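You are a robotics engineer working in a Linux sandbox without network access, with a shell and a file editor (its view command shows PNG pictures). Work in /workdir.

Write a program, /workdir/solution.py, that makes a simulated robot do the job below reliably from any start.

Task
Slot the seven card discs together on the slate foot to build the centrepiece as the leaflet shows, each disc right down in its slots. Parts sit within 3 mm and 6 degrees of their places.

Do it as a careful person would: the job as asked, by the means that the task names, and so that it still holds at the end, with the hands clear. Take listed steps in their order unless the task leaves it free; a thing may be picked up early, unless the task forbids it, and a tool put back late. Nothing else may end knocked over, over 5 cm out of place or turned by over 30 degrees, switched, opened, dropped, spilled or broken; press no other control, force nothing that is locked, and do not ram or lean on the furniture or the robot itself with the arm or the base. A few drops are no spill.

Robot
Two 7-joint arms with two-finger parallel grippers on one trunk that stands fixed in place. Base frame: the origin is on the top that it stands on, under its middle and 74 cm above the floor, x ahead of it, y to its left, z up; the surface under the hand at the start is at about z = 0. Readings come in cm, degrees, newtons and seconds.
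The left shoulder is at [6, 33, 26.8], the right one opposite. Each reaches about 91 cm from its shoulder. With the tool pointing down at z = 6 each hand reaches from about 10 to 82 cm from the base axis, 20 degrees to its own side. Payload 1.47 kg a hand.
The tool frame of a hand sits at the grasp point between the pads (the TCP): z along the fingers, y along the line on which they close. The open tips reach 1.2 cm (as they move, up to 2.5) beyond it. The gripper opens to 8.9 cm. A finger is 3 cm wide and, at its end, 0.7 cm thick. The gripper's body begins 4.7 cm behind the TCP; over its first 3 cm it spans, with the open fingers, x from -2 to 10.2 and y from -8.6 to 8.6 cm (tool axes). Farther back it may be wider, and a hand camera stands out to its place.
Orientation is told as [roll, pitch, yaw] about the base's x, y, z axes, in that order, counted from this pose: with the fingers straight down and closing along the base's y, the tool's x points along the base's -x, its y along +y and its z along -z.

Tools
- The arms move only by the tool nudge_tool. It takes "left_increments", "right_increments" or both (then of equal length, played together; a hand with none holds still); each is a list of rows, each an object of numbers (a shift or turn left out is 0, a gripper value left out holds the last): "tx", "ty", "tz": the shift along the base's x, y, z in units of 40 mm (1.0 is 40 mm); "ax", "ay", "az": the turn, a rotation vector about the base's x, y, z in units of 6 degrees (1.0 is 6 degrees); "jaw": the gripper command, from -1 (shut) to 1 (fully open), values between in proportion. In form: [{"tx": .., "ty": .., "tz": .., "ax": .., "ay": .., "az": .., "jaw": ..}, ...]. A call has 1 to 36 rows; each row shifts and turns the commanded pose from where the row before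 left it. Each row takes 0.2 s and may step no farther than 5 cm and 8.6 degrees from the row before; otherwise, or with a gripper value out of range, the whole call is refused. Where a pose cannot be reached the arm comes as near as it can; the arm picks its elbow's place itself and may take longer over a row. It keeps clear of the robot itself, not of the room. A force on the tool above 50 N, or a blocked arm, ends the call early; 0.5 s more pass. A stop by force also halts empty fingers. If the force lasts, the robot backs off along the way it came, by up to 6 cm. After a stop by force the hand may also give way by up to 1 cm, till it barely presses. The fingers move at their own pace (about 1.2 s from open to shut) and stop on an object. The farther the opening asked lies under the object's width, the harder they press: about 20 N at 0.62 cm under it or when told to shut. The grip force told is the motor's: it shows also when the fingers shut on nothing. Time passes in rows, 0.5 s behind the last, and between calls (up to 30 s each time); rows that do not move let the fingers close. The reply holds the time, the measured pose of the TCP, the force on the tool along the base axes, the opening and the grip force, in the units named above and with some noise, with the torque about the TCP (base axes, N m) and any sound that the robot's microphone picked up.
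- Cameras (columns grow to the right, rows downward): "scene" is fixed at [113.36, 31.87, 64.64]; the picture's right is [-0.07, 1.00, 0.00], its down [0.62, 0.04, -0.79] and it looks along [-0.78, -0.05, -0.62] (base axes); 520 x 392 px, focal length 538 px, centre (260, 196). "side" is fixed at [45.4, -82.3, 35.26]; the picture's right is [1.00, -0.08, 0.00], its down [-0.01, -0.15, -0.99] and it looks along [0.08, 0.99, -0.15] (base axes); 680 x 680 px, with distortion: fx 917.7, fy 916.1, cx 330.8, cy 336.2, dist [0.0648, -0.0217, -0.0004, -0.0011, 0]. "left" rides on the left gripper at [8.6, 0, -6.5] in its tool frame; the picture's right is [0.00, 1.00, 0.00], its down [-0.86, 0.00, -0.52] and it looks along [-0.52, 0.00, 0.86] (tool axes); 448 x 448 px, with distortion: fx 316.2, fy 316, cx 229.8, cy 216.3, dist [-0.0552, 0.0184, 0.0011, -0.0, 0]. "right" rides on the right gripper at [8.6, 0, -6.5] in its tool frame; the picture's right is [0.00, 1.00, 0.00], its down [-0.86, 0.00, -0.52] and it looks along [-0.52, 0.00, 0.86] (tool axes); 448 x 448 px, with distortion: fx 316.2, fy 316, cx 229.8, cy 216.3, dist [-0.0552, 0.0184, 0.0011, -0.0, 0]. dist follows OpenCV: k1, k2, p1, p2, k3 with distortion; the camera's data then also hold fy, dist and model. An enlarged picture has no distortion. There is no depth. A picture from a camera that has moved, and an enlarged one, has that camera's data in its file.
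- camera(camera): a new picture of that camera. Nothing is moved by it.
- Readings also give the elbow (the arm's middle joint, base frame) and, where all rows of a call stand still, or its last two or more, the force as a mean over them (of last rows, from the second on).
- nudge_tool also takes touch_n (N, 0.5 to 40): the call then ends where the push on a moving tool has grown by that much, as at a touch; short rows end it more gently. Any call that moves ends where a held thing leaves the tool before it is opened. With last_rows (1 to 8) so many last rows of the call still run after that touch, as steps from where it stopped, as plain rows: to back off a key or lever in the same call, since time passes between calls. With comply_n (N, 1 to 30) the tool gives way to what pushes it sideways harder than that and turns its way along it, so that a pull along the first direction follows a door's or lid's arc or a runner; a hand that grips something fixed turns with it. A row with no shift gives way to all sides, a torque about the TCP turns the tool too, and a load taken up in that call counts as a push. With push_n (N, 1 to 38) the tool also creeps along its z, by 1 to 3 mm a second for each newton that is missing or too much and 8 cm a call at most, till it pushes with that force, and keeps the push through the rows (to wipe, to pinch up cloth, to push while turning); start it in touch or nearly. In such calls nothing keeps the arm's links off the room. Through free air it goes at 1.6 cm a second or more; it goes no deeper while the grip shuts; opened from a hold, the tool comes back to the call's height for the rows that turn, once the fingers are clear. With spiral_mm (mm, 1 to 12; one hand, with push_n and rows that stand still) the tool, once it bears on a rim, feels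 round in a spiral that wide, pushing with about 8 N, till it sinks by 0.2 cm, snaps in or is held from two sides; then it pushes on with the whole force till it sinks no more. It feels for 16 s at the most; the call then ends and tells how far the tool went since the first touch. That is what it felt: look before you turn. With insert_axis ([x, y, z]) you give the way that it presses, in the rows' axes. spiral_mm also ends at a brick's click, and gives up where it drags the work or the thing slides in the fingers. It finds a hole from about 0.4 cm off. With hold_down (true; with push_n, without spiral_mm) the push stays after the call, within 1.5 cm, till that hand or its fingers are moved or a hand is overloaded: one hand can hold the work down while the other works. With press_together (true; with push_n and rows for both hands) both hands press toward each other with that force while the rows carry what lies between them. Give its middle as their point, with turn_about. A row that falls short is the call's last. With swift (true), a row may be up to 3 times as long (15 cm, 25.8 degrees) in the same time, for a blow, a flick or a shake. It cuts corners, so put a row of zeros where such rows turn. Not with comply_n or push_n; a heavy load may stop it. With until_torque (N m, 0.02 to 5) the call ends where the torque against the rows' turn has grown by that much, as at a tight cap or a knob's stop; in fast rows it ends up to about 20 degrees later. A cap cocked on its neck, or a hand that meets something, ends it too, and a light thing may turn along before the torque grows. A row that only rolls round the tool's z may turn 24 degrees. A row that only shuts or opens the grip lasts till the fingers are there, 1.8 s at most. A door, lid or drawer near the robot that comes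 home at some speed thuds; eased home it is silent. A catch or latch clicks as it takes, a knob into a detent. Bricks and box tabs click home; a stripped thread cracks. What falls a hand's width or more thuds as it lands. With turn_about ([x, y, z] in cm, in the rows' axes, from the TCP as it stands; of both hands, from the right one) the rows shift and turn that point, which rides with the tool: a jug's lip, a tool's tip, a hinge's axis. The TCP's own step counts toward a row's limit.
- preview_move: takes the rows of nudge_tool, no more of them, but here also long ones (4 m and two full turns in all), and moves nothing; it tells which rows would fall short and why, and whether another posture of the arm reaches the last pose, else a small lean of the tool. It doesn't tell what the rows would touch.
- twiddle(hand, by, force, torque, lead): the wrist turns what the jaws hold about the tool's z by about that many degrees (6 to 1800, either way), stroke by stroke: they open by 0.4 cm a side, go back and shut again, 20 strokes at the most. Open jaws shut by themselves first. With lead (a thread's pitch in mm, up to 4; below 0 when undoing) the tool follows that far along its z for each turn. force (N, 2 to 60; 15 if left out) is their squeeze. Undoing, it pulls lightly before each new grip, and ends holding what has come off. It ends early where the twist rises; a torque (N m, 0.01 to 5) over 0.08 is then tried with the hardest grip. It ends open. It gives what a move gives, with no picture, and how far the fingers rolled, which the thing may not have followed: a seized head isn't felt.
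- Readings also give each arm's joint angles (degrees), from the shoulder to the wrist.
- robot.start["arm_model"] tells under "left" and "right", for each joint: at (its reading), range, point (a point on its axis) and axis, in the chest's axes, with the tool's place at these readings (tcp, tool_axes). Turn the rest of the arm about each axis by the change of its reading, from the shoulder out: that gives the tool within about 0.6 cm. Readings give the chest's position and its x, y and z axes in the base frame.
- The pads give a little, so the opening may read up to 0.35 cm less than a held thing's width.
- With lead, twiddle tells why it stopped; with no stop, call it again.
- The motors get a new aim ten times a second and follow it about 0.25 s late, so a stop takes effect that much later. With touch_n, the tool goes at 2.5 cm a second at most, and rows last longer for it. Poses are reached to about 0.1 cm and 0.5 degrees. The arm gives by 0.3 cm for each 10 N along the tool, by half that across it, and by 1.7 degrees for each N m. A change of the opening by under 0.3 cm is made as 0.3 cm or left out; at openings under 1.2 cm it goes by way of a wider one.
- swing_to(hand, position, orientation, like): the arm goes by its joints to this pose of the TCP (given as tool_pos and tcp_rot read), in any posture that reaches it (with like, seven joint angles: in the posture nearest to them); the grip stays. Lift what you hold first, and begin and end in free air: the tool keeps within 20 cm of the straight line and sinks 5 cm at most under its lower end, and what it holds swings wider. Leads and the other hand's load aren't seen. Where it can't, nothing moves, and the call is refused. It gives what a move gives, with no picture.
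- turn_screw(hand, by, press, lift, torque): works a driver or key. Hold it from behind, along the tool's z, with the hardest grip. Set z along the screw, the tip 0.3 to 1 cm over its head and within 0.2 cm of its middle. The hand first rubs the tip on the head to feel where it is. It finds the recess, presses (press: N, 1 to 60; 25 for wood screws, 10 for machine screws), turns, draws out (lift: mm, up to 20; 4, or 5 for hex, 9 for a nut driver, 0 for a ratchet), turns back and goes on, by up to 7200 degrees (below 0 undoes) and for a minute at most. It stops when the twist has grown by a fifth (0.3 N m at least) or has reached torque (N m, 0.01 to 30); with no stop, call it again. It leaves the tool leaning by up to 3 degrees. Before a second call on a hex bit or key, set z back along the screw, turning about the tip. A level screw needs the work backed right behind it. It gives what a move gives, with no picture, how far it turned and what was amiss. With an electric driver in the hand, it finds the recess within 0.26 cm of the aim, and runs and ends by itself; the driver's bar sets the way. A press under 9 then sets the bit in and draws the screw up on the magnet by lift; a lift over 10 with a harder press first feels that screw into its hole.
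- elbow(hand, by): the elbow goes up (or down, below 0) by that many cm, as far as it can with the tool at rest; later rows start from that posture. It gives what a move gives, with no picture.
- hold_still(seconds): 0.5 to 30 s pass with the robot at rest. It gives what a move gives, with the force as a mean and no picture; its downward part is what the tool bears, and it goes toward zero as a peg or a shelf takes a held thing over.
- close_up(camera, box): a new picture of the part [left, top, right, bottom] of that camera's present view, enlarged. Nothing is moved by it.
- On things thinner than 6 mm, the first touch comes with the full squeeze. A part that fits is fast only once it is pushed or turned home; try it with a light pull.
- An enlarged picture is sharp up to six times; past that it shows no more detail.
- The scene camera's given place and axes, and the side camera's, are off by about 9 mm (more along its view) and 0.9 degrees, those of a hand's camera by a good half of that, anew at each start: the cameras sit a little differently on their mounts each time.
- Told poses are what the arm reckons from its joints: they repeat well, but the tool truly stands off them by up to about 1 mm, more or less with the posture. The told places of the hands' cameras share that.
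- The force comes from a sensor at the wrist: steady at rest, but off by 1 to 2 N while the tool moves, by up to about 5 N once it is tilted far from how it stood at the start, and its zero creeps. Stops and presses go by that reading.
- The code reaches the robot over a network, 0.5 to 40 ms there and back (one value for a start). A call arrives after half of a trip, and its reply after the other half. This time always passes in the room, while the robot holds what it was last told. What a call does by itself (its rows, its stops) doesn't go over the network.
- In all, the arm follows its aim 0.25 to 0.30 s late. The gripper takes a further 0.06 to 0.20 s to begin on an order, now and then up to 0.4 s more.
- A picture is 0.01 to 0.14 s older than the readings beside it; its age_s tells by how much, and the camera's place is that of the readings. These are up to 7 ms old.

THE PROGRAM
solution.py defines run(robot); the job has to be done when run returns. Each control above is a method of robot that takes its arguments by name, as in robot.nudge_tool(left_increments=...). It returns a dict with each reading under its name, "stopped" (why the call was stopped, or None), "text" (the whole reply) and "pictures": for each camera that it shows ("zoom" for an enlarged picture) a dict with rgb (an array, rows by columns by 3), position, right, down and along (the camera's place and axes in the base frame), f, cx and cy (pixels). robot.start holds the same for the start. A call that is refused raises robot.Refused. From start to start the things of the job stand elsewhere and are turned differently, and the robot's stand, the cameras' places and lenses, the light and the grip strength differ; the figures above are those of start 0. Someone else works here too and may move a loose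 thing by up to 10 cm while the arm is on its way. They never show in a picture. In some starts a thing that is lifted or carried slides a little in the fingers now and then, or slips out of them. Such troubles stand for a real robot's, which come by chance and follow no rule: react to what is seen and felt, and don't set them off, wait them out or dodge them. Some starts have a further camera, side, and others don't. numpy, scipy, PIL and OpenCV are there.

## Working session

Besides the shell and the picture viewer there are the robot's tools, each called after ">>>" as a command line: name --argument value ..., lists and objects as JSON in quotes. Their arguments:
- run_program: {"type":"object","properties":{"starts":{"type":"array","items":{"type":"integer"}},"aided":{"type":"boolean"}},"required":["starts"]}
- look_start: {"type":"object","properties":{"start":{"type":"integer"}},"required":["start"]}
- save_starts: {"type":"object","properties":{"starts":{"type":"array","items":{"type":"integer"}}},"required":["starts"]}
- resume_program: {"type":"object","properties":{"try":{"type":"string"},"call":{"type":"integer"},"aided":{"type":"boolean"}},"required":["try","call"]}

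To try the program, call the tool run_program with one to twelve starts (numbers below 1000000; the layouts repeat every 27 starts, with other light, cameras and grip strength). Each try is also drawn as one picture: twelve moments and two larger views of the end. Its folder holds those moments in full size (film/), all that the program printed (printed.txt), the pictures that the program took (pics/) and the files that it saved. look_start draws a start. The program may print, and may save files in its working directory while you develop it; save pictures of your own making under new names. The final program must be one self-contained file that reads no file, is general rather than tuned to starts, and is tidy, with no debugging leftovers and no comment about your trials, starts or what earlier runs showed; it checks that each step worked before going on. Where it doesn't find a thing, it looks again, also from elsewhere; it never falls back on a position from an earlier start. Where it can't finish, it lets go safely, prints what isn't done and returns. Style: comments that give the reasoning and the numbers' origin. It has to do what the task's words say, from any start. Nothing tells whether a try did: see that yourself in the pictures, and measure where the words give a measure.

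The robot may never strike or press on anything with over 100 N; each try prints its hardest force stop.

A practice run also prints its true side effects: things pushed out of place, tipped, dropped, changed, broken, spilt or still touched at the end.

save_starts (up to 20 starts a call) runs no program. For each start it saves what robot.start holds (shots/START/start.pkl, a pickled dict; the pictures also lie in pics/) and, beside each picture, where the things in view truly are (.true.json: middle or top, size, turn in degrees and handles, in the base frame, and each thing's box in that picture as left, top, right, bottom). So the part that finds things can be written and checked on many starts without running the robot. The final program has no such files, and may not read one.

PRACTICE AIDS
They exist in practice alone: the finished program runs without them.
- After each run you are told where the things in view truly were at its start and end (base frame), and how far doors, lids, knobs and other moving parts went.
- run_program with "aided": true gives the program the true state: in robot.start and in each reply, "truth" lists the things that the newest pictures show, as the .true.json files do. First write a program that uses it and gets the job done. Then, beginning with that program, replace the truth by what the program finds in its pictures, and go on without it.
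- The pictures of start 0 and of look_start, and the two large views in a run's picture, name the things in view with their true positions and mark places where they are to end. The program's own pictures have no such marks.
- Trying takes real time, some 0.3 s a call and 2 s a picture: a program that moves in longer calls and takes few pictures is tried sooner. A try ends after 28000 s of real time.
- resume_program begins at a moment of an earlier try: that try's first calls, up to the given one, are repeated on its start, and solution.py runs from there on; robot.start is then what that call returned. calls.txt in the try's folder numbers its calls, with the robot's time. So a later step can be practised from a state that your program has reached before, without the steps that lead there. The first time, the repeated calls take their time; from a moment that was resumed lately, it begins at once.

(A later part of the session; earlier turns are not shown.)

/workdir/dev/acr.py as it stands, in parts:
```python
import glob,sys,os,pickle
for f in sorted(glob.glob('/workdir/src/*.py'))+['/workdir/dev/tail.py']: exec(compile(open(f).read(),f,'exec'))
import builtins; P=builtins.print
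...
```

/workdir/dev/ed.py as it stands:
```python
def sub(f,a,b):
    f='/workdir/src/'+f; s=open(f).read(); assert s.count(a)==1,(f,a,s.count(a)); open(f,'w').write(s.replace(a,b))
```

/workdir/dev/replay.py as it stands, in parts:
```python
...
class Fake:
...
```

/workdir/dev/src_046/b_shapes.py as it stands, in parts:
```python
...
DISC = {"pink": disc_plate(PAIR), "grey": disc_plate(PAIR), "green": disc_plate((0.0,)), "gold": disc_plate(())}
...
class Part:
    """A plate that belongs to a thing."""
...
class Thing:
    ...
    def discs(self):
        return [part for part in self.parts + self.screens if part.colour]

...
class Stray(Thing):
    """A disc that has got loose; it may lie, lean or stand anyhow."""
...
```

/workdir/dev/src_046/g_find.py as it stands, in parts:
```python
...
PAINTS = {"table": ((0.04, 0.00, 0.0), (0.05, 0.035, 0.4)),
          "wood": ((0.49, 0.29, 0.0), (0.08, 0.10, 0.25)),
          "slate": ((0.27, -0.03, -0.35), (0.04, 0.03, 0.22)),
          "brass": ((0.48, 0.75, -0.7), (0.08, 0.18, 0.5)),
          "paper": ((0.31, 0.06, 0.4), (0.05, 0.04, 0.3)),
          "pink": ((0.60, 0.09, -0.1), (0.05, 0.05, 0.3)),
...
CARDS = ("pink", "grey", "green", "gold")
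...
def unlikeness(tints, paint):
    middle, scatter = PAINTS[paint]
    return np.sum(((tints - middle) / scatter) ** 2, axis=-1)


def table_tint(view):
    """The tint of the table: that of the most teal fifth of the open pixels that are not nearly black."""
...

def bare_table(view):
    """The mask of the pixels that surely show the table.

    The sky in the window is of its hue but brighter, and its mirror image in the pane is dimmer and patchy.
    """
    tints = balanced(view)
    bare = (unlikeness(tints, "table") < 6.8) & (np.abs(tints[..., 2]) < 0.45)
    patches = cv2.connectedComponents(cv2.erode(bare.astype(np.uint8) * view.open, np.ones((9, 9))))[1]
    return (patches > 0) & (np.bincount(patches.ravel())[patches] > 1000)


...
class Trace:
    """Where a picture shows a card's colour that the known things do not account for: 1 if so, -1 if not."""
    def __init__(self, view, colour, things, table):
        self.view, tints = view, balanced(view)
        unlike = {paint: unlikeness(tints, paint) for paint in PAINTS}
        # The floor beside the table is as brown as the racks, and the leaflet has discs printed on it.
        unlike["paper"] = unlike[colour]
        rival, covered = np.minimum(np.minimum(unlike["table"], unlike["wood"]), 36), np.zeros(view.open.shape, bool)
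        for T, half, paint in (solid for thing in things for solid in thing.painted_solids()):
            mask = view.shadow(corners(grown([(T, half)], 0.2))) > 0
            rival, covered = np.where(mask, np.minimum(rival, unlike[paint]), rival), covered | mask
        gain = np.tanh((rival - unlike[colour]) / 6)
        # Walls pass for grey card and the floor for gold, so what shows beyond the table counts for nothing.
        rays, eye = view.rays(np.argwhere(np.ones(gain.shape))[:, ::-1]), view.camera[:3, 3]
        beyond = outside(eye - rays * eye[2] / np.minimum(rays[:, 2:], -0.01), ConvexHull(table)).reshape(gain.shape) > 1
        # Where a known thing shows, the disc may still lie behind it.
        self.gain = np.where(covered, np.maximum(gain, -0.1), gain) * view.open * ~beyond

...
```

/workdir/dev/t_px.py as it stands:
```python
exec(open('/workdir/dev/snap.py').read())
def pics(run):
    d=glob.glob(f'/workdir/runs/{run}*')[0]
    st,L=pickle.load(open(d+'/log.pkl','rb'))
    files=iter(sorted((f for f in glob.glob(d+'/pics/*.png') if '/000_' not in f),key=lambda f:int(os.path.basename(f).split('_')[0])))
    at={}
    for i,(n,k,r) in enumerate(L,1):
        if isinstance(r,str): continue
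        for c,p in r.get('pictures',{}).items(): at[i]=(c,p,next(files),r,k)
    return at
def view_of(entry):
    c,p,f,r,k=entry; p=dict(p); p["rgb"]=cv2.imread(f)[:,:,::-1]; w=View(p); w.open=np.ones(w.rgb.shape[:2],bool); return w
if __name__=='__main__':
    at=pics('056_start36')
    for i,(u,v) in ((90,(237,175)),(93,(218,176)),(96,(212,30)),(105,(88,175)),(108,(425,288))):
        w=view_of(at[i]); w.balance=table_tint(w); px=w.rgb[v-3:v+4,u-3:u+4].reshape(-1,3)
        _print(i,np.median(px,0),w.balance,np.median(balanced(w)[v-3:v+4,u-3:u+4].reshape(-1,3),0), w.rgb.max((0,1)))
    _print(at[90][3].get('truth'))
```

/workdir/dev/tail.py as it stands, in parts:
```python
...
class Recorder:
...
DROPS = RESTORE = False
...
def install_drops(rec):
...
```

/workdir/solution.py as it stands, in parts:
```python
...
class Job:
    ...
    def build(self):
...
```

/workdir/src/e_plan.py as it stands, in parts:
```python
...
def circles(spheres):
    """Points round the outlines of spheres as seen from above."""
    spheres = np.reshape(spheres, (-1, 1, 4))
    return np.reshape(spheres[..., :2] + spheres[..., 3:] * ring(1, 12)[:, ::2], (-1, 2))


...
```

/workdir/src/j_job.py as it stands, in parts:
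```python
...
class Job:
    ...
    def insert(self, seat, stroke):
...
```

```bash
cd /workdir; cat src/a_head.py src/f_body.py; cat dev/tail.py | head -120
```

```text
"""Build the slotted-disc centrepiece on its slate foot.

The foot, the racks and the leaflet are found by their colours, and then placed exactly by laying
their outlines on the edges in the hand cameras' pictures.  Each disc in the leaflet's order is
taken by its faces, measured in the fingers, lined up over its slots, lowered until it is felt to
be down, and checked in a new picture.  A step that fails raises a Trouble; what is known of the
things is then put right, and the next step is chosen afresh.  That way a thing that was moved is
looked for again, and a disc that was dropped is searched for and picked up from where it lies.

Lengths are in cm, angles in degrees, poses are 4x4 matrices in the robot's base frame.
"""
import contextlib
import heapq
import itertools
import math
from collections import namedtuple

import cv2
import numpy as np
from scipy.optimize import least_squares, linear_sum_assignment
from scipy.spatial import ConvexHull, HalfspaceIntersection
from scipy.spatial.distance import cdist
from scipy.spatial.transform import Rotation

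HANDS = ("left", "right")
RANDOM = np.random.default_rng(0)


class Trouble(Exception):
    """A step that did not work out."""


class NoWay(Trouble):
    """An arm cannot get to where it is wanted."""


class Bump(Trouble):
    """An arm has met something where the way should have been clear."""


class Missing(Trouble):
    """A thing has to be looked for again."""

    def __init__(self, thing, why="is not where it was"):
        super().__init__(f"the {thing.name} {why}")
        self.thing = thing


class Astray(Trouble):
    """A disc is neither in its rack, nor in the fingers, nor in its seat."""

    def __init__(self, disc, near, how):
        super().__init__(f"a {disc.colour} disc {how}")
        self.disc, self.near = disc, near


# ---------------------------------------------------------------- poses

def pose(x=0.0, y=0.0, z=0.0, yaw=0.0, spin=0.0, lean=0.0):
    """A shift, then turns about z (yaw), the new x (lean) and the new y (spin)."""
    T = np.eye(4)
    T[:3, :3] = Rotation.from_euler("ZXY", [yaw, lean, spin], degrees=True).as_matrix()
    T[:3, 3] = x, y, z
    return T


def angles(T):
    """The yaw, spin and lean of a pose."""
    yaw, lean, spin = Rotation.from_matrix(T[:3, :3]).as_euler("ZXY", degrees=True)
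    return yaw, spin, lean


def twist(v):
    """The pose for a shift v[:3] and a rotation vector v[3:]."""
    T = np.eye(4)
    T[:3, :3] = cv2.Rodrigues(np.radians(np.asarray(v[3:], float)))[0]
    T[:3, 3] = v[:3]
    return T


def rotvec(R):
    return Rotation.from_matrix(R[:3, :3]).as_rotvec(degrees=True)


def stride(A, B):
    """The shift and the rotation vector that lead from one pose to another."""
    return np.r_[B[:3, 3] - A[:3, 3], rotvec(B @ inv(A))]


def apart(A, B):
    """By how many degrees two poses are turned against each other."""
    return np.linalg.norm(rotvec(A @ inv(B)))


def inv(T):
    return np.linalg.inv(T)


def carry(T, points):
    return np.asarray(points, float) @ T[:3, :3].T + T[:3, 3]


def unit(v):
    return v / np.maximum(np.linalg.norm(v, axis=-1, keepdims=True), 1e-12)


def wrap(angle, period=360.0):
    return (angle + period / 2) % period - period / 2


DOWN = np.diag([-1.0, 1.0, -1.0, 1.0])      # the tool's axes at roll = pitch = yaw = 0


# ---------------------------------------------------------------- moving and looking

GAP = 1.8                       # the jaws' opening round a disc's faces: room for 7 mm of error each side
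RIM_GAP = 2 * RADIUS + 0.7      # and round its rim: little more, for the tips go forward as the jaws shut
RIM_PINCH = 2 * RADIUS - 0.16   # this presses on a rim with 2 to 4 N; the full 20 would pop the disc out or buckle it
WALL_MARGIN = 4.0               # a wall may stand right at the table's edge, which the pictures place to about 2
# One finger as the hand's camera sees it (tool y, and z from its tip), a little too large; it hides things.
FINGER = Plate([(-0.05, 0.1), (-0.05, -7), (3.8, -7), (2.4, -3.4), (1.6, -3.2), (1.6, -1.1), (0.8, -1.1), (0.8, 0.1)],
               3.4, 2.0)


def other(hand):
    return HANDS[hand == HANDS[0]]


def fingers(tool, opening):
    return [(FINGER, tool @ pose(y=side * opening / 2, z=tip_reach(opening), yaw=side * 90)) for side in (-1, 1)]


class Hold:
    """A disc in a hand; `place` is its pose in the tool's frame."""

    def __init__(self, hand, disc, place):
        self.hand, self.disc, self.place = hand, disc, place
        self.by_rim = bool(abs(place[1, 1]) < 0.5)
        self.width, self.opening = (2 * RADIUS, RIM_GAP) if self.by_rim else (THICK, GAP)

    def spin(self):
        """Of a disc held by its faces: the turn about the tool's y from the fingers' direction to its top."""
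        return math.degrees(math.atan2(self.place[0, 2], self.place[2, 2]))

    def squared(self):
        """The hold once the pads have pushed the disc to their middle and, if they meet its faces, flat."""
        x, _, z = self.place[:3, 3]
        if self.by_rim:
            return Hold(self.hand, self.disc, pose(y=-self.place[1, 3]) @ self.place)
        return Hold(self.hand, self.disc, pose(x, 0, z, spin=self.spin()))


class Body:
    """The robot: its readings, its moves and its cameras."""

    def __init__(self, robot, things):
        self.robot, self.things, self.readings = robot, things, dict(robot.start)
        self.arms = {hand: Arm(robot.start["arm_model"][hand], robot.start["chest position"]) for hand in HANDS}
        self.lenses = {name: View(picture) for name, picture in robot.start["pictures"].items()}
        self.mounts = {hand: inv(self.tool(hand)) @ self.lenses[hand].camera for hand in HANDS}
        self.camera_errors = {}     # from a hand camera's told pose to its true one, once measured
        self.table_tints = {}       # for each camera, the table's tint in each whole picture
        self.floor = 0.0            # the hands stay above this while a thing's place is unknown
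        self.load = None            # the hold on the disc that is being carried
        self.exits = {}             # for a hand that is at work, the pose to draw back to; None for straight up
        self.failed = []            # (hand, pose) of strokes and looks that came to nothing
        arms = np.vstack([self.spheres(hand) for hand in HANDS])
        # No wall stands where the arms are, nor where their shoulders turn.
        self.free = hull(circles(np.vstack([arms, *((*arm.shoulder, 13) for arm in self.arms.values())])))
        self.table = circles([(*arm.shoulder, 5) for arm in self.arms.values()])       # points that span what is known of it
        # The trunk's socket and the arms' columns; and with them the columns' flanges.
        self.posts = [upright(0, 0, 5, 5)] + [upright(*arm.shoulder[:2], 5, 20) for arm in self.arms.values()]
        self.bases = self.posts + [upright(*arm.shoulder[:2], 6.3, 1.3) for arm in self.arms.values()]
        cameras = [(*lens.camera[:3, 3], 4) for lens in self.lenses.values()]
        self.fixtures = np.vstack([TRUNK_BALLS, *(ball for ball in cameras if cdist([ball[:3]], arms[:, :3]).min() > 13)])

    def call(self, control, **arguments):
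        """Use a control; every reply is checked for a disc that is no longer in the fingers."""
        reply = getattr(self.robot, control)(**arguments)
        self.readings.update(reply)
        if self.load and not self.grips(self.load):
            load, self.load = self.load, None
            raise Astray(load.disc, (self.tool(load.hand) @ load.place)[:3, 3], "has slipped out of the fingers")
        return reply

    def tool(self, hand):
        T = pose(*self.readings[hand + "_tool_pos"])
        T[:3, :3] = Rotation.from_euler("xyz", self.readings[hand + "_tcp_rot"], degrees=True).as_matrix()
        return T @ DOWN

    def joints(self, hand):
        return np.array(self.readings[hand + "_joint angles"], float)

    def opening(self, hand):
        return self.readings[hand + "_gripper_width"]

    def spheres(self, hand, last_link=7):
        arm = self.arms[hand]
        return np.c_[arm.centres(self.joints(hand))[0], arm.radii][arm.link <= last_link]

    def known(self):
        return [thing for thing in self.things if thing.T is not None]

    def solids(self, without=None):
        return [solid for thing in self.known() for solid in thing.solids(without=without)]

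    def hindrances(self, without=None):
        """What the fingers have to miss; the robot stops them 2 short of its own posts."""
        return self.solids(without) + self.bases + grown(self.posts, 2.2)

    def plates(self, without=None):
        return [plate for thing in self.known() for plate in thing.plates(without)]

    def strays(self):
        return [plate for thing in self.known() if isinstance(thing, Stray) for plate in thing.plates()]

    # The jaws

    def jaws(self, hand, opening):
        self.call("nudge_tool", **{hand + "_increments": [{"jaw": 2 * opening / FULL_OPENING - 1}]})
        self.arms[hand].cover(max(opening, GAP))

    def grips(self, hold):
        """Whether the fingers press on something of the disc's size."""
        opening, force = self.opening(hold.hand), self.readings[hold.hand + "_grip_force"]
        if hold.by_rim:
            # So light a pinch shows partly as force, partly as jaws that stop short; empty ones reach their aim.
            return opening < hold.width + 0.2 and force + 20 * (opening - RIM_PINCH) > 1.3
        return THICK / 2 < opening < 2 * THICK and force > 2

    def weight(self, hand):
        """What the wrist bears, to about 0.1 N, from a zero that creeps."""
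        return -self.call("hold_still", seconds=1.0)[hand + "_ft_force"][2]

    def pinch(self, hold):
        self.jaws(hold.hand, RIM_PINCH if hold.by_rim else 0)
        if not self.grips(hold):
            self.call("hold_still", seconds=0.5)        # the gripper now and then begins late
        if not self.grips(hold):
            print("   pinch", self.opening(hold.hand), self.readings[hold.hand + "_grip_force"])  #D
            self.jaws(hold.hand, hold.opening)
            raise Trouble(f"the fingers did not close on the {hold.disc.colour} disc")

    def let_go(self):
        load, self.load = self.load, None
        self.jaws(load.hand, load.opening)
        return load

    # Straight moves, close to the work

    def nudge(self, hand, strides, **options):
        """Play shifts and turns as rows, whose units are 4 cm and 6 degrees; returns why they were stopped, if they were."""
        rows = [dict(zip(("tx", "ty", "tz", "ax", "ay", "az"), (row / (4, 4, 4, 6, 6, 6)).tolist())) for row in strides]
        stopped = self.call("nudge_tool", **{hand + "_increments": rows}, **options)["stopped"]
        if stopped and "on something outside" in stopped:
            raise Bump(f"the {hand} arm was stopped on its way: {stopped}")
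        return stopped

    def move(self, hand, T, step=2.5, rest=0, **options):
        """Go straight to T, and stand still for `rest` rows."""
        whole = stride(self.tool(hand), T)
        count = max(1, math.ceil(np.linalg.norm(whole[:3]) / step), math.ceil(np.linalg.norm(whole[3:]) / 6))
        return self.nudge(hand, [whole / count] * count + [np.zeros(6)] * rest, **options)

    def lift(self, hand, rise, **options):
        return self.move(hand, pose(z=rise) @ self.tool(hand), **options)

    def settle(self, hand, T, point):
        """Bring a point of the tool to where it is at T, as closely as the joints' friction lets it."""
        for _ in range(4):
            here = self.tool(hand)
            miss = carry(T, point) - carry(here, point)
            askew = apart(T, here) > 0.4
            if np.linalg.norm(miss[:2]) < 0.05 and abs(miss[2]) < 0.12 and not askew:
                break
            # A joint that comes unstuck overshoots, so a small miss is only made up in part.
            self.move(hand, T if askew or np.linalg.norm(miss) > 0.2 else pose(*0.6 * miss) @ here, rest=2)
        return np.linalg.norm(carry(T, point) - carry(self.tool(hand), point))

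    def reach(self, hand, T, point):
        """Go to T with a light touch, where nothing should be in the way."""
        if self.move(hand, T, touch_n=5):
            raise Trouble(f"the {hand} hand touched something on its way")
        if self.settle(hand, T, point) > 0.25:
            raise NoWay(f"the {hand} arm falls short")

    def exit(self, hand):
        return above(self.tool(hand), self.solids()) if self.exits[hand] is None else self.exits[hand]

    def withdraw(self):
        """Draw back any hand that is at work."""
        for hand in list(self.exits):
            far = self.exit(hand)
            if self.move(hand, far):        # a disc that has just been lost can end a move once more
                self.move(hand, far)
            del self.exits[hand]

    # Swings, through free air

    def planner(self, hand, alone=False):
        """alone: as if the other arm, apart from its column, had already made room, unless it is at work."""
        # Nor does a wall stand where a hand is meant to work, or where the leaflet's reader would sit.
        spots = [(*carry(thing.T, (0, -80, 0)), 20) if isinstance(thing, Leaflet) else (*where[:3, 3], 14)
                 for thing in self.known() if not isinstance(thing, Stray) for where, _ in thing.solids()]
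        table = shrunk(self.table, WALL_MARGIN, np.mean([arm.shoulder[:2] for arm in self.arms.values()], 0))
        area = ConvexHull(np.vstack([self.free, table, circles(spots)]))
        spheres = self.spheres(other(hand), 1 if alone and other(hand) not in self.exits else 7)
        if other(hand) in self.exits:
            back = (self.exit(other(hand)) - self.tool(other(hand)))[:3, 3]
            spheres = np.vstack([spheres, spheres[self.arms[other(hand)].link >= 4] + (*back, 0)])
        # A disc is carried low, so that it would not fall far; an empty hand keeps farther off.
        comfort = 3 if self.load and self.load.hand == hand else 5
        return Planner(self.arms[hand], self.solids(), np.vstack([self.fixtures, spheres]), area, self.floor, comfort,
                       [there for used, there in self.failed if used == hand])

    def creep(self, hand, goal):
        """Lead the tool along the first 45 degrees of a swing, in small rows; the joints follow within about 10."""
        start = self.joints(hand)
        travel = max(np.abs(goal - start).max(), 1.5)
        shares = np.arange(0, min(travel, 45) + 0.1, 1.5) / travel
        path = self.arms[hand].frames(start + np.outer(shares, goal - start))[:, 7]
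        self.nudge(hand, [stride(a, b) for a, b in zip(path, path[1:])])
        print("   crept", start.round(), goal.round(), (self.joints(hand) - start - shares[-1] * (goal - start)).round())  #D

    def swing(self, hand, goal):
        """Go to a posture by a clear way; the way is planned anew wherever the arm did otherwise."""
        arm, refused, way = self.arms[hand], [], []
        for _ in range(24):
            way = way or self.planner(hand).way(self.joints(hand), goal, refused)
            q = way.pop(0)
            T = arm.tool(q)
            orientation = Rotation.from_matrix((T @ DOWN)[:3, :3]).as_euler("xyz", degrees=True)
            try:
                stopped = self.call("swing_to", hand=hand, position=T[:3, 3].tolist(),
                                    orientation=orientation.tolist(), like=q.tolist())["stopped"]
            except self.robot.Refused:
                # With a load, swing_to turns down some ways that are clear; of every third, rows do a part instead.
                refused, way = refused + [q], []
                if len(refused) == 3:
                    refused = []
                    self.creep(hand, q)
                continue
            if stopped and "left the tool" not in stopped:
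                raise Bump(f"the {hand} arm was stopped on its way: {stopped}")
            if not way and not stopped:
                return
            if stopped or np.abs(self.joints(hand) - q).max() > 8:
                way = []
        raise NoWay(f"the {hand} arm found no way")

    def make_room(self, hand, postures):
        """Move the other arm aside if it is close to any of these postures."""
        idle, arm = self.arms[other(hand)], self.arms[hand]
        used, radii = arm.centres(postures).reshape(-1, 3), np.tile(arm.radii, len(postures))
        movable = idle.link >= 2

        def crowding(q):
            gaps = (cdist(idle.centres(q)[0, movable], used) - radii).min(1) - idle.radii[movable]
            wanted = np.where(idle.link[movable] > 2, 10, 5)
            return np.max(np.maximum(wanted - gaps, 0) ** 2 / 2 + 20 * np.maximum(2.5 - gaps, 0))

        now = self.joints(other(hand))
        if crowding(now) < 3 or other(hand) in self.exits:
            return
        # Resting postures, with the hand high and pointing down.  While the upper arm stands about upright,
        # joints 1 and 3 can turn against each other, which swings the shoulder's bulge out of the way.
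        rests = np.array([(idle.mirror * bearing - twisted, back, twisted, 85 - back, 0, 95, 0)
                          for bearing in range(-105, 106, 15) for back in (-5, -20) for twisted in range(-90, 91, 30)], float)
        rests = rests[np.all((rests > idle.low + 10) & (rests < idle.high - 10), axis=1)]
        planner = self.planner(other(hand))
        costs = planner.risk(rests) + [crowding(q) + planner.overhang(np.linspace(now, q, 7)).max(initial=0) for q in rests]
        costs += np.abs(rests[:, 2]) / 45 + np.abs(rests - now)[:, :6].max(1) / 60
        for best in np.argsort(costs)[:4]:
            if costs[best] < crowding(now):
                with contextlib.suppress(NoWay):
                    return self.swing(other(hand), rests[best])

    def go(self, hand, posture, then=()):
        """Swing to a posture, with room for the postures that are to follow it."""
        self.make_room(hand, np.vstack([np.linspace(self.joints(hand), posture, 6), *then]))
        self.swing(hand, posture)

    def begin(self, hand, stroke, then=()):
        """Swing to the top of a stroke."""
        if stroke.cost == np.inf:
            raise NoWay(f"the {hand} hand cannot work there")
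        self.go(hand, stroke.at_far, [stroke.at_work, *then])
        self.exits[hand] = None

    def visit(self, choices, near=None):
        """Go to the handiest of several (penalty, hand, pose); returns that hand."""
        planners, options = {hand: self.planner(hand, alone=True) for hand in HANDS}, []
        for penalty, hand, T in sorted(choices, key=lambda choice: choice[0]):
            if len(options) >= 3 and penalty > options[2][0]:
                break
            cost, q = planners[hand].posture(T, self.joints(hand) if near is None else near)
            if cost < np.inf:
                options.append((penalty + cost + planners[hand].discredit(T), hand, q))
                options.sort(key=lambda option: option[0])
        for _, hand, q in options[:3]:
            try:
                self.go(hand, q)
                return hand
            except NoWay:
                pass
        raise NoWay("no hand can get to a place to look from")

    # Pictures

    def look(self, camera, points=None, still=False):
        """A picture of the present view, enlarged to just take in these points."""
        lens, box = self.lenses[camera], None
        if camera in HANDS:
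            if not still:
                self.call("hold_still", seconds=0.5)        # the arm trails its aim, the picture the readings
            lens.camera = self.tool(camera) @ self.mounts[camera]
        if points is not None:
            pixels = lens.project(points)
            low, high = np.clip([pixels.min(0) - 10, pixels.max(0) + 10], 0, lens.size)
            if np.all(high - low > 20) and np.all(high - low < 0.9 * lens.size):
                box = [*np.floor(low).astype(int).tolist(), *np.ceil(high).astype(int).tolist()]
        if box:
            view = View(self.call("close_up", camera=camera, box=box)["pictures"]["zoom"])
        else:
            view = View(self.call("camera", camera=camera)["pictures"][camera])
        if camera in HANDS:
            view.camera = view.camera @ self.camera_errors.get(camera, np.eye(4))
            view.in_front = fingers(self.tool(camera), self.opening(camera))
        standing = [self.spheres(hand, 4 if hand == camera else 7) for hand in HANDS]
        view.blank(np.vstack([TRUNK_BALLS, *standing]), grown(self.bases, 0.6))
        # Colours are judged against the table's, which only whole pictures show enough of.
        seen = self.table_tints.setdefault(camera, [])
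        if not box:
            seen.append(table_tint(view))
        view.balance = np.median(seen or [table_tint(view)], 0)
        if not box:
            self.table = hull(np.vstack([self.table, table_spots(view)]))
        return view


# ---- development only
import pickle, traceback, os, time
np.set_printoptions(precision=2, suppress=True, linewidth=170, legacy='1.25')
SHOTS = []
VERBOSE = os.environ.get('DRAW') or os.environ.get('V')
_print = print
LOG = []
def print(*a):
    line = ' '.join(str(x) for x in a); LOG.append(line)
    if VERBOSE or line.startswith(('Setback', 'DONE', 'Not', 'Trace', 'calls', 'DEV')): _print(line[:2500 if line.startswith('Trace') else 200])
def draw(view,parts,others=(),scale=1.5):
    im=cv2.resize(view.rgb[:,:,::-1],None,fx=scale,fy=scale,interpolation=cv2.INTER_CUBIC)
    for i,(plate,T) in enumerate(parts):
        pts,n=view.edges(plate,T,[*parts[:i],*parts[i+1:],*others])
        px=view.project(carry(T,pts)); o,w=view.nearest_edge(px,n,2)
        for p,oo,ww in zip(px,o,w):
            cv2.circle(im,tuple(np.rint(((p+0.5)*scale-0.5)*8).astype(int)),7,(0,255,0) if ww>0.1 and abs(oo)<1.3 else (0,0,255),-1,cv2.LINE_AA,3)
    return im
def debug(tag, fit, T, more=""):
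    n=len(SHOTS); SHOTS.append(tag)
    print(f"[{n}]", tag, T[:3, 3], np.round(angles(T), 1), "support", [round(float(fit.support(view=k)), 2) for k in range(len(fit.views))], len(fit.weights), more)
    if os.environ.get('DRAW'):
        im=np.hstack([cv2.resize(draw(v, fit.parts(fit.x), fit.others),(672,672)) for v in fit.views])
        cv2.putText(im,f"{n} {tag}",(5,22),0,0.8,(0,255,255),2)
        cv2.imwrite(f"/workdir/view/dbg_{n:03d}.jpg", im)
def debug_trace(trace, T):
    n=len(SHOTS); SHOTS.append('trace'); print(f"[{n}] trace")
    if os.environ.get('DRAW'):
        g=cv2.cvtColor(((trace.gain+1)*127).astype(np.uint8),cv2.COLOR_GRAY2BGR)
        for p in trace.view.project(carry(T, ring(RADIUS, 60))): cv2.circle(g,tuple(np.clip(np.rint(p),-99,999).astype(int)),1,(0,0,255),-1)
        im=cv2.resize(np.hstack([trace.view.rgb[:,:,::-1],g]),(1344,672)); cv2.putText(im,f"{n} trace",(5,22),0,0.8,(0,255,255),2)
        cv2.imwrite(f"/workdir/view/dbg_{n:03d}.jpg", im)
class Recorder:
    def __init__(s, robot):
        s.robot, s.start, s.Refused, s.log = robot, robot.start, robot.Refused, []
    def __getattr__(s, name):
        def call(**k):
            try:
                r = getattr(s.robot, name)(**k)
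            except s.Refused as e:
                s.log.append((name, k, str(e))); print("   REFUSED", name, e); raise
            q = dict(r); q['pictures'] = {c: {a: b for a, b in p.items() if a != 'rgb'} for c, p in r.get('pictures', {}).items()}
            s.log.append((name, k, q))
            if r.get('stopped') and not k.get('touch_n'): print("   STOPPED", len(s.log), name, r['stopped'])
            if name == 'swing_to':
                d = np.array(r[k['hand'] + '_joint angles']) - k['like']
                if np.abs(d).max() > 12: print("   swing off", len(s.log), np.round(k['like']), d.round())
            return r
        return call
_run = run
def run(robot):
    rec = Recorder(robot); t0 = time.process_time()
    _take_in = Job.take_in
    def take_in(self, trouble):
        if not isinstance(trouble, Trouble): print(traceback.format_exc())
        print("DEV at call", len(rec.log), self.body.readings['time']); _take_in(self, trouble)
    Job.take_in = take_in
    if DROPS: install_drops(rec)
    try:
        resume(rec).build() if RESTORE else _run(rec)
    except Exception:
        print(traceback.format_exc())
    finally:
        st = dict(robot.start); st['pictures'] = {c: {a: b for a, b in p.items() if a != 'rgb'} for c, p in st['pictures'].items()}
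        pickle.dump((st, rec.log), open('log.pkl', 'wb'))
        print("calls", len(rec.log), "cpu", round(time.process_time() - t0))
        open('full.txt', 'w').write('\n'.join(LOG) + '\n')
DROPS = RESTORE = False
def resume(rec):
    import base64, zlib
    st, s = pickle.loads(zlib.decompress(base64.b64decode(RESTORE))); now = rec.start; rec.start = st
    job = Job(rec); b = job.body; b.readings.update(now); b.table = s['table']; b.camera_errors = s['errors']; job.lost = []
    for h in HANDS: b.arms[h].cover(GAP)
    for kind, name, T, discs in s['things']:
        if kind == 'Stray':
            t = Stray(Part(DISC[discs[0][0]], None, discs[0][0]), T[:3, 3], T); t.parts[0].place = discs[0][1]; b.things.append(t); continue
        t = next(t for t in b.things if t.name == name); t.T = T
        for x in t.discs(): t.remove(x)
        t.parts += [Part(DISC[c], p, c) for c, p in discs]
        for x in t.discs(): job.looks[x] = [{c: 100 * (c != x.colour) for c in CARDS}]
    goal, step = len(job.tower.discs()) + 1, job.step
    job.step = lambda: (len(job.tower.discs()) < goal or job.tower.unchecked()) and step()
    return job
def install_drops(rec):
    rng = np.random.default_rng(int(abs(hash(rec.start['pictures']['scene']['rgb'].sum())) % 2**31))
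    state = {'mode': None, 'done': []}
    def drop(body, hand):
        _print("DEV drop", state['mode'], body.load.disc.colour, (body.tool(hand) @ body.load.place)[:3, 3], "call", len(rec.log)); LOG.append("DEV drop " + state['mode'])
        state['mode'] = None
        rec.nudge_tool(**{hand + "_increments": [{"jaw": 2 * 0.9 / 8.9 - 1}]})
        body.call("nudge_tool", **{hand + "_increments": [{"jaw": -1.0}]})
    _lift_off, _swing, _lower = Job.lift_off, Body.swing, Job.lower
    def lift_off(self):
        load = self.body.load
        if load.disc not in state['done'] and not load.by_rim:
            state['done'].append(load.disc); state['mode'] = rng.choice(DROPS)
        if state['mode'] == 'rack':
            self.body.move(load.hand, pose(*rng.normal(0, 0.15, 2), rng.uniform(2.5, 8)) @ self.body.tool(load.hand)); drop(self.body, load.hand)
        _lift_off(self)
    def swing(self, hand, goal):
        if state['mode'] == 'swing' and self.load and self.load.hand == hand:
            q = self.planner(hand).way(self.joints(hand), goal)[0]
            q = self.joints(hand) + (q - self.joints(hand)) * rng.uniform(0.2, 0.85)
            _swing(self, hand, q); drop(self, hand)
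        _swing(self, hand, goal)
    def lower(self, berth, touch):
        if state['mode'] == 'tower':
            self.body.move(self.body.load.hand, pose(*rng.normal(0, 0.3, 2), rng.uniform(0, 4)) @ self.body.tool(self.body.load.hand)); drop(self.body, self.body.load.hand)
        return _lower(self, berth, touch)
    Job.lift_off, Body.swing, Job.lower = lift_off, swing, lower
```

```bash
cd /workdir; cat runs/056_start36/printed.txt | tail -80 | cut -c1-200; ps aux | grep python | head; nproc
```

```text
Setback: the foot is not where it was
DEV at call 42 60.2
DEV drop rack pink [38.78 10.3  10.81] call 84
Setback: a pink disc has slipped out of the fingers
DEV at call 86 119.8
Setback: the loose pink disc was not found
DEV at call 136 198.0
Setback: the loose pink disc was not found
DEV at call 198 292.1
Setback: the loose pink disc was not found
DEV at call 261 386.6
Setback: the loose pink disc was not found
DEV at call 319 481.2
Setback: the loose pink disc was not found
DEV at call 364 548.7
Setback: the loose pink disc was not found
DEV at call 409 616.8
Setback: the loose pink disc was not found
DEV at call 456 694.7
Setback: the loose pink disc was not found
DEV at call 499 759.5
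Setback: the loose pink disc was not found
DEV at call 546 830.5
Setback: the loose pink disc was not found
DEV at call 592 902.3
Setback: the loose pink disc was not found
DEV at call 654 996.8
Setback: the loose pink disc was not found
DEV at call 712 1083.1
Setback: the loose pink disc was not found
DEV at call 757 1150.9
Setback: the loose pink disc was not found
DEV at call 802 1221.7
Setback: the loose pink disc was not found
DEV at call 848 1289.2
Setback: the loose pink disc was not found
DEV at call 893 1354.7
Setback: the loose pink disc was not found
DEV at call 937 1419.1
Setback: the loose pink disc was not found
DEV at call 983 1487.3
Setback: the loose pink disc was not found
DEV at call 1029 1554.1
Setback: the loose pink disc was not found
DEV at call 1074 1621.9
Setback: the loose pink disc was not found
DEV at call 1120 1694.8
Setback: the loose pink disc was not found
DEV at call 1166 1768.3
Setback: the loose pink disc was not found
DEV at call 1211 1833.2
Setback: the loose pink disc was not found
DEV at call 1258 1904.7
Setback: the loose pink disc was not found
DEV at call 1316 1995.3
Setback: the loose pink disc was not found
DEV at call 1374 2086.6
Setback: the loose pink disc was not found
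DEV at call 1420 2157.2
Setback: the loose pink disc was not found
DEV at call 1479 2243.1
Setback: the loose pink disc was not found
DEV at call 1523 2311.0
Setback: the loose pink disc was not found
DEV at call 1568 2381.7
Setback: the loose pink disc was not found
DEV at call 1613 2453.3
Setback: the loose pink disc was not found
DEV at call 1660 2525.9
Setback: the loose pink disc was not found
DEV at call 1720 2614.8
Setback: the loose pink disc was not found
DEV at call 1778 2703.4
Not done: these discs were not seen to be down in their slots: pink, pink, grey, grey, green, green, gold
calls 1778 cpu 597
agent    14666  0.0  0.0   4320  2636 ?        S    10:45   0:00 grep python
2
```

```bash
cd /workdir; python3 - <<'E'
import sys; sys.path.insert(0,'dev')
from ed import sub
sub('g_find.py','''        unlike = {paint: unlikeness(tints, paint) for paint in PAINTS}
        # The floor beside''','''        unlike = {paint: unlikeness(tints, paint) for paint in PAINTS}
        for paint, deeper in itertools.product((colour, "table"), unwashed(view, tints)):
            unlike[paint] = np.minimum(unlike[paint], unlikeness(deeper, paint))
        # The floor beside''')
sub('g_find.py','''def bare_table(view):''','''def unwashed(view, tints):
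    """What the tints may really be where the light is so strong that the camera pales them towards white."""
    glare = np.clip((view.rgb.max(2, keepdims=True) - 195.0) / 40, 0, 1) * (1, 1, 0)
    return [(tints + view.balance) / (1 - share * glare) - view.balance for share in (0.35, 0.7)]


def bare_table(view):''')
E
cat > dev/t_wash.py <<'E'
src=open('/workdir/dev/t_px.py').read().split("if __name__")[0]; exec(src)
at=pics(sys.argv[1]); colour=sys.argv[2]; calls=list(map(int,sys.argv[3:]))
ims=[]
table=circles([(40,0,0,70)])
for i in calls:
    w=view_of(at[i]); w.balance=table_tint(w); w.open=w.open.astype(np.uint8)
    t=Trace(w,colour,[],table)
    _un=unwashed; unwashed=lambda v,t:[]
    t0=Trace(w,colour,[],table); unwashed=_un
    g=lambda t: cv2.cvtColor(((t.gain+1)*127).astype(np.uint8),cv2.COLOR_GRAY2BGR)
    ims.append(cv2.resize(np.vstack([w.rgb[:,:,::-1],g(t0),g(t)]),(330,990)))
cv2.imwrite('/workdir/view/a.jpg',np.hstack(ims))
E
python3 dev/t_wash.py 056_start36 pink 90 93 96 105 108
```

```text
(no output)
```

View /workdir/view/a.jpg

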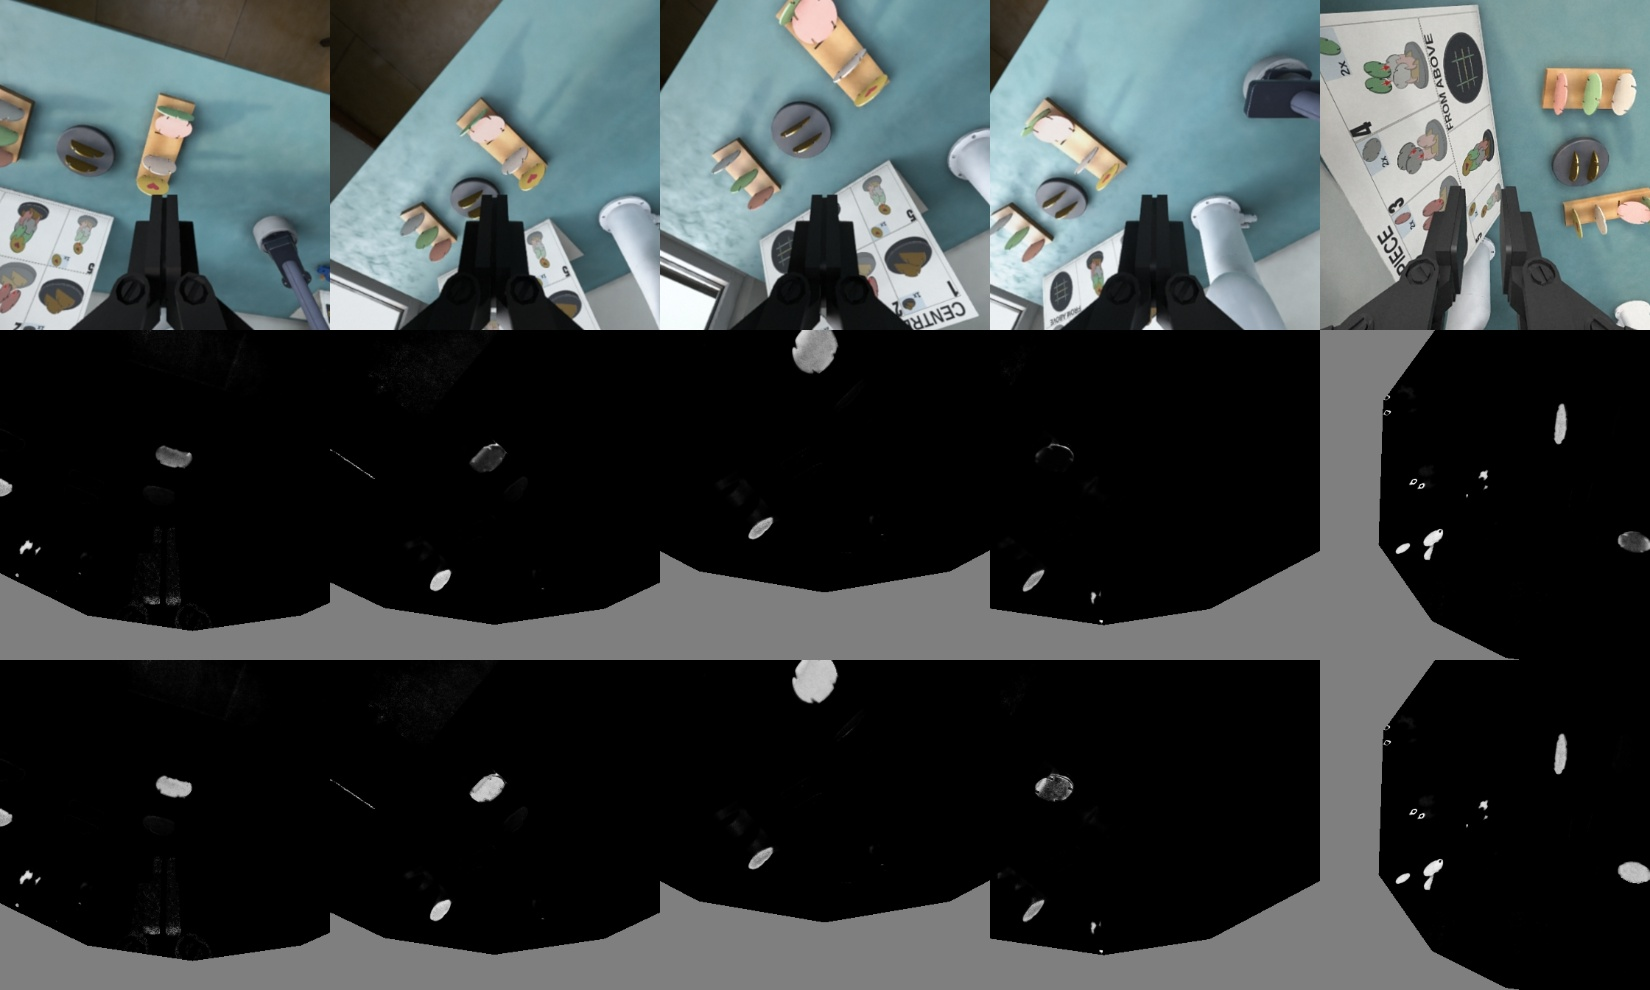

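```bash
cd /workdir; python3 - <<'E'
import sys; sys.path.insert(0,'dev')
from ed import sub
sub('g_find.py','''itertools.product((colour, "table"), unwashed(view, tints))''','''itertools.product((*CARDS, "table"), unwashed(view, tints))''')
E
cat dev/mkres.py; cat dev/mk.sh; ls snaps; sed -n 1,60p runs/056_start36/full.txt | cut -c1-180; ps aux | grep t_snap | head -2
```

```text
"""python3 dev/mkres.py snapfile : build solution.py that goes on from this snapshot for one disc"""
import sys,os,pickle,glob,zlib,base64,cv2,numpy as np
os.system('sh /workdir/dev/mk.sh')
s=pickle.load(open(sys.argv[1],'rb')); d=glob.glob(f"/workdir/runs/{s['run']}*")[0]; st,_=pickle.load(open(d+'/log.pkl','rb')); st.pop('truth',None)
for c,p in st['pictures'].items(): p['rgb']=cv2.imread(f'{d}/pics/000_{c}.png')*0
open('/workdir/solution.py','a').write(f"SETBACKS = 12\nRESTORE = {base64.b64encode(zlib.compress(pickle.dumps((st,s))))!r}\n")
cd /workdir; cat src/*.py dev/tail.py > solution.py
[ -n "$1" ] && echo "DROPS = '$1'.split(','); SETBACKS = 36" >> solution.py
python3 -c "import solution"
032_start10_0089.pkl
032_start10_0106.pkl
032_start10_0123.pkl
032_start10_0143.pkl
032_start10_0240.pkl
032_start10_0376.pkl
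032_start10_0469.pkl
032_start10_0561.pkl
032_start10_0618.pkl
032_start10_0644.pkl
032_start10_0673.pkl
032_start10_0701.pkl
032_start10_0717.pkl
032_start10_0736.pkl
032_start10_0783.pkl
032_start10_0809.pkl
032_start10_0826.pkl
032_start13_0080.pkl
032_start13_0177.pkl
032_start13_0309.pkl
032_start16_0063.pkl
032_start16_0159.pkl
032_start19_0230.pkl
032_start19_0311.pkl
032_start19_0395.pkl
032_start19_0413.pkl
032_start19_0497.pkl
032_start19_0515.pkl
047_start106_0027.pkl
047_start106_0083.pkl
047_start106_0118.pkl
047_start106_0128.pkl
047_start106_0192.pkl
047_start106_0233.pkl
047_start106_0268.pkl
047_start106_0313.pkl
056_start29_0202.pkl
056_start29_0257.pkl
056_start29_0280.pkl
cases.pkl
find foot 0 1.64 0.07 [44. 27.] 27
   seen 1.17 [43.5 26.5] 20
[0] locate foot [43.86 26.54 -0.08] [31.2  0.   0. ] support [0.93] 436 
   parts [0.91, 0.95]
find leaflet 0 0.61 0.42 [35.5 55.5] 38
find rack for 4 0 1.19 0.63 [37.5 11.5] 45
   seen 0.69 [37. 12.] 42
[1] locate rack for 4 [37.14 11.99  0.02] [43.9  0.   0. ] support [0.91] 1196 
   parts [0.86, 0.9, 0.92, 0.93, 0.92]
   card [0.13 0.4  0.01] [128, 47, 5, 35] [136, 136, 248, 209]
   card [ 0.65  0.18 -0.22] [4, 50, 149, 38] [263, 263, 177, 210]
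   card [0.36 0.19 0.09] [26, 5, 43, 26] [261, 261, 181, 206]
   card [ 0.34  0.62 -0.22] [139, 89, 62, 6] [154, 154, 192, 207]
find rack for 3 0 1.76 0.06 [56. 37.] 30
   seen 0.69 [57.5 37.5] 27
[2] locate rack for 3 [56.97 37.8  -0.02] [29.7  0.   0. ] support [0.78] 845 
   parts [0.37, 0.86, 0.87, 0.84]
   card [ 0.25  0.03 -0.06] [50, 3, 36, 59] [272, 272, 152, 193]
   card [ 0.08  0.37 -0.06] [139, 51, 2, 45] [122, 122, 249, 199]
   card [ 0.59  0.22 -0.29] [8, 41, 122, 28] [285, 285, 155, 206]
===== pink 30.4
choose 18.9 rack for 3 left  tilt 0 route 3.5
[3] locate foot [44.27 27.47 -0.19] [31.2  0.   0. ] support [0.93] 448 
[4] locate foot [44.06 27.59 -0.1 ] [31.2  0.   0. ] support [0.93] 445 
[5] locate foot [43.8  27.46 -0.21] [31.2  0.   0. ] support [0.93] 361 
[6] locate foot [43.55 26.98 -0.19] [31.3  0.   0. ] support [0.94] 440 
   swing off 39 [  7.   4.   3.  35.  -0. 141.  90.] [-12.   0.  14.   0.  -2.   0.   1.]
[7] locate foot [43.86 26.84 -0.16] [31.2  0.   0. ] support [0.5] 428 
Setback: the foot is not where it was
DEV at call 42 60.2
find foot 0 1.04 -0.17 [43.86 27.04] 26
   seen 1.17 [43.36 27.04] 31
[8] locate foot [43.36 27.07 -0.04] [31.3  0.   0. ] support [0.96] 426 
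   parts [0.94, 0.97]
===== pink 73.6
choose 18.3 rack for 4 right  tilt 0 route 3.2
[9] locate rack for 4 [37.29 12.44  0.09] [43.9  0.   0. ] support [0.79] 1174 
[10] locate rack for 4 [37.16 12.43  0.08] [43.9  0.   0. ] support [0.76] 1333 
[11] locate rack for 4 [37.02 12.32  0.1 ] [44.  0.  0.] support [0.74] 1242 
[12] locate rack for 4 [37.   12.17  0.04] [44.  0.  0.] support [0.78] 1237 
[13] locate rack for 4 [37.12 12.07  0.09] [43.9  0.   0. ] support [0.76] 1095 
calibration right [ 0.18  0.12 -0.   -0.02 -1.92  0.12  0.18 -0.12  0.06 -0.13  0.11 -0.07] 0.038
[14] locate rack for 4 [37.24 12.24 -0.02] [44.1  0.   0. ] support [0.65] 997 
[15] measure [39.16 10.27  4.19] [44.1 -1.8 -0. ] support [0.93] 287 (array([ 0.01, -0.01,  0.01, -0.05, -1.83, -0.02]), 0.82)
   card [ 0.61  0.16 -0.35] [3, 41, 135, 39] [249, 249, 128, 175]
[16] measure [39.14 10.27  4.18] [44.  -1.8  0.2] support [0.94, 0.97] 529 (array([-0.01,  0.02, -0.01,  0.21,  0.07, -0.1 ]), 0.9)
DEV drop rack
Setback: a pink disc has slipped out of the fingers
DEV at call 86 119.8
seek (0, 0) 0.0 [-42.98  18.82   3.23] [-0.08 -0.93 -0.36]
[17] trace
seek (0, 0) 0.0 [19.1  83.32  0.35] [ 0.04 -0.06  1.  ]
[18] trace
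seek [ 0. 18.] 0.0 [30.25 71.7   3.52] [-0.89 -0.41  0.2 ]
[19] trace
seek [18.  0.] 0.0 [-26.68  24.66   2.82] [-0.79 -0.11 -0.6 ]
[20] trace
seek [  0. -18.] 0.0 [ 52.46 -20.58   1.61] [-0.37 -0.28  0.88]
[21] trace
seek [-18.  -0.] 0.0 [15.36 76.01  0.22] [-0.06 -0.15  0.99]
agent    14713  0.0  0.0   4320  2640 ?        S    10:46   0:00 grep t_snap
```

```bash
cd /workdir; cat > dev/t_snap2.py <<'E'
"""python3 dev/t_snap2.py RUN : pickle the program's world at its first seek -> snaps/"""
import glob,sys,os
code=open(glob.glob(f'/workdir/runs/{sys.argv[1]}*/solution.py')[0]).read()
exec(compile(code,'sol','exec')); exec(open('/workdir/dev/replay.py').read())
fake=Fake(sys.argv[1]); rec=Recorder(fake)
if DROPS: install_drops(rec)
def seek(self,stray):
    b=self.body
    snap=dict(run=sys.argv[1],call=fake.i,readings={k:v for k,v in b.readings.items() if k not in('pictures','truth')},table=b.table,errors=b.camera_errors,
          things=[(type(t).__name__,t.name,t.T if t is not stray else None,[(d.colour,d.place) for d in t.discs()]) for t in b.things],near=stray.near)
    pickle.dump(snap,open(f'/workdir/snaps/{sys.argv[1]}_{fake.i:04d}.pkl','wb')); sys.stdout.write(f'{fake.i}\n'); os._exit(0)
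Job.seek=seek
_print=lambda *a:None
Job(rec).build()
E
python3 -u dev/t_snap2.py 056_start36
python3 - <<'E'
p='/workdir/dev/tail.py'; s=open(p).read()
s=s.replace("""        if kind == 'Stray':
            t = Stray(""","""        if kind == 'Stray' and T is None:
            t = Stray(Part(DISC[discs[0][0]], None, discs[0][0]), s['near']); b.things.append(t); job.lost.append(t); continue
        if kind == 'Stray':
            t = Stray(""")
open(p,'w').write(s)
E
ls snaps | grep 056; grep -n "class Stray" -A25 src/b_shapes.py
```

```text
87
032_start10_0561.pkl
056_start29_0202.pkl
056_start29_0257.pkl
056_start29_0280.pkl
056_start29_0311.pkl
056_start29_0352.pkl
056_start36_0087.pkl
289:class Stray(Thing):
290-    """A disc that has got loose; it may lie, lean or stand anyhow."""
291-
292-    def __init__(self, disc, near, T=None):
293-        disc.place = pose()
294-        super().__init__(f"loose {disc.colour} disc", [disc])
295-        self.near, self.T = near, T     # near: where it was last known to be
296-
297-
298-def seated(disc, offset):
299-    """Whether a disc's pose in a seat's frame is within the task's 3 mm and 6 degrees, less what pictures may be off."""
300-    turned = min(apart(offset, same) for same in symmetries(disc.colour))
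301-    return np.linalg.norm(offset[:3, 3]) < 0.25 and turned < 5
```

```bash
cd /workdir; python3 dev/mkres.py snaps/056_start36_0087.pkl; tail -c 200 solution.py | head -c 100; sed -n 84,90p runs/056_start36/calls.txt | cut -c1-150
```

```text
58dvYbhv4m8lAzYgEv2WNsTc07uiIOGHqjem8ty0tq3+lI37jeW127fd29F7+z++yAN4jl7azdYu2HCv2ZlWH0uyqfH8gmStEnOr84 117.4 s nudge_tool
85 118.7 s nudge_tool
86 119.8 s nudge_tool
87 120.8 s nudge_tool
88 122.9 s swing_to
89 123.9 s hold_still
90 123.9 s camera
```

>>> resume_program --try "056_start36" --call 87

```text
start 36: the program ran to its end; ended at 235 s after 80 calls; force stops 0; side effects: none; picture: runs/057_start36/film.png
truly, at the start (base frame, cm): slate foot middle [44.0, 27.2, 2.8], turned 32.0 degrees; slotted disc middle [39.1, 10.3, 4.2], turned 44.0 degrees; slotted disc middle [53.7, 42.0, 4.2], turned 31.0 degrees; slotted disc middle [35.3, 14.2, 4.2], turned 44.0 degrees; slotted disc middle [59.3, 32.5, 4.2], turned 31.0 degrees; slotted disc middle [43.0, 6.3, 4.2], turned 44.0 degrees; slotted disc middle [56.5, 37.3, 4.2], turned 31.0 degrees; slotted disc middle [31.5, 18.2, 4.2], turned 44.0 degrees; leaflet middle [35.4, 55.0, 13.3], turned 39.0 degrees; disc rack middle [37.3, 12.3, 0.8], turned 44.0 degrees; disc rack middle [56.6, 37.3, 0.8], turned 31.0 degrees
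truly, at the end (base frame, cm): slate foot middle [44.0, 27.2, 2.8], turned 32.0 degrees; slotted disc middle [45.7, 28.3, 5.6], turned -58.0 degrees; slotted disc middle [53.7, 42.0, 4.2], turned 31.0 degrees; slotted disc middle [35.3, 14.3, 4.2], turned 44.0 degrees; slotted disc middle [59.3, 32.5, 4.2], turned 31.0 degrees; slotted disc middle [43.2, 6.1, 4.2], turned 44.0 degrees; slotted disc middle [56.5, 37.3, 4.2], turned 31.0 degrees; slotted disc middle [31.4, 18.2, 4.2], turned 44.0 degrees; disc rack middle [56.6, 37.3, 0.8], turned 31.0 degrees; disc rack middle [37.3, 12.4, 0.8], turned 44.0 degrees; leaflet middle [35.4, 55.0, 13.3], turned 39.0 degrees
DONE 235.1
calls 80 cpu 15
```

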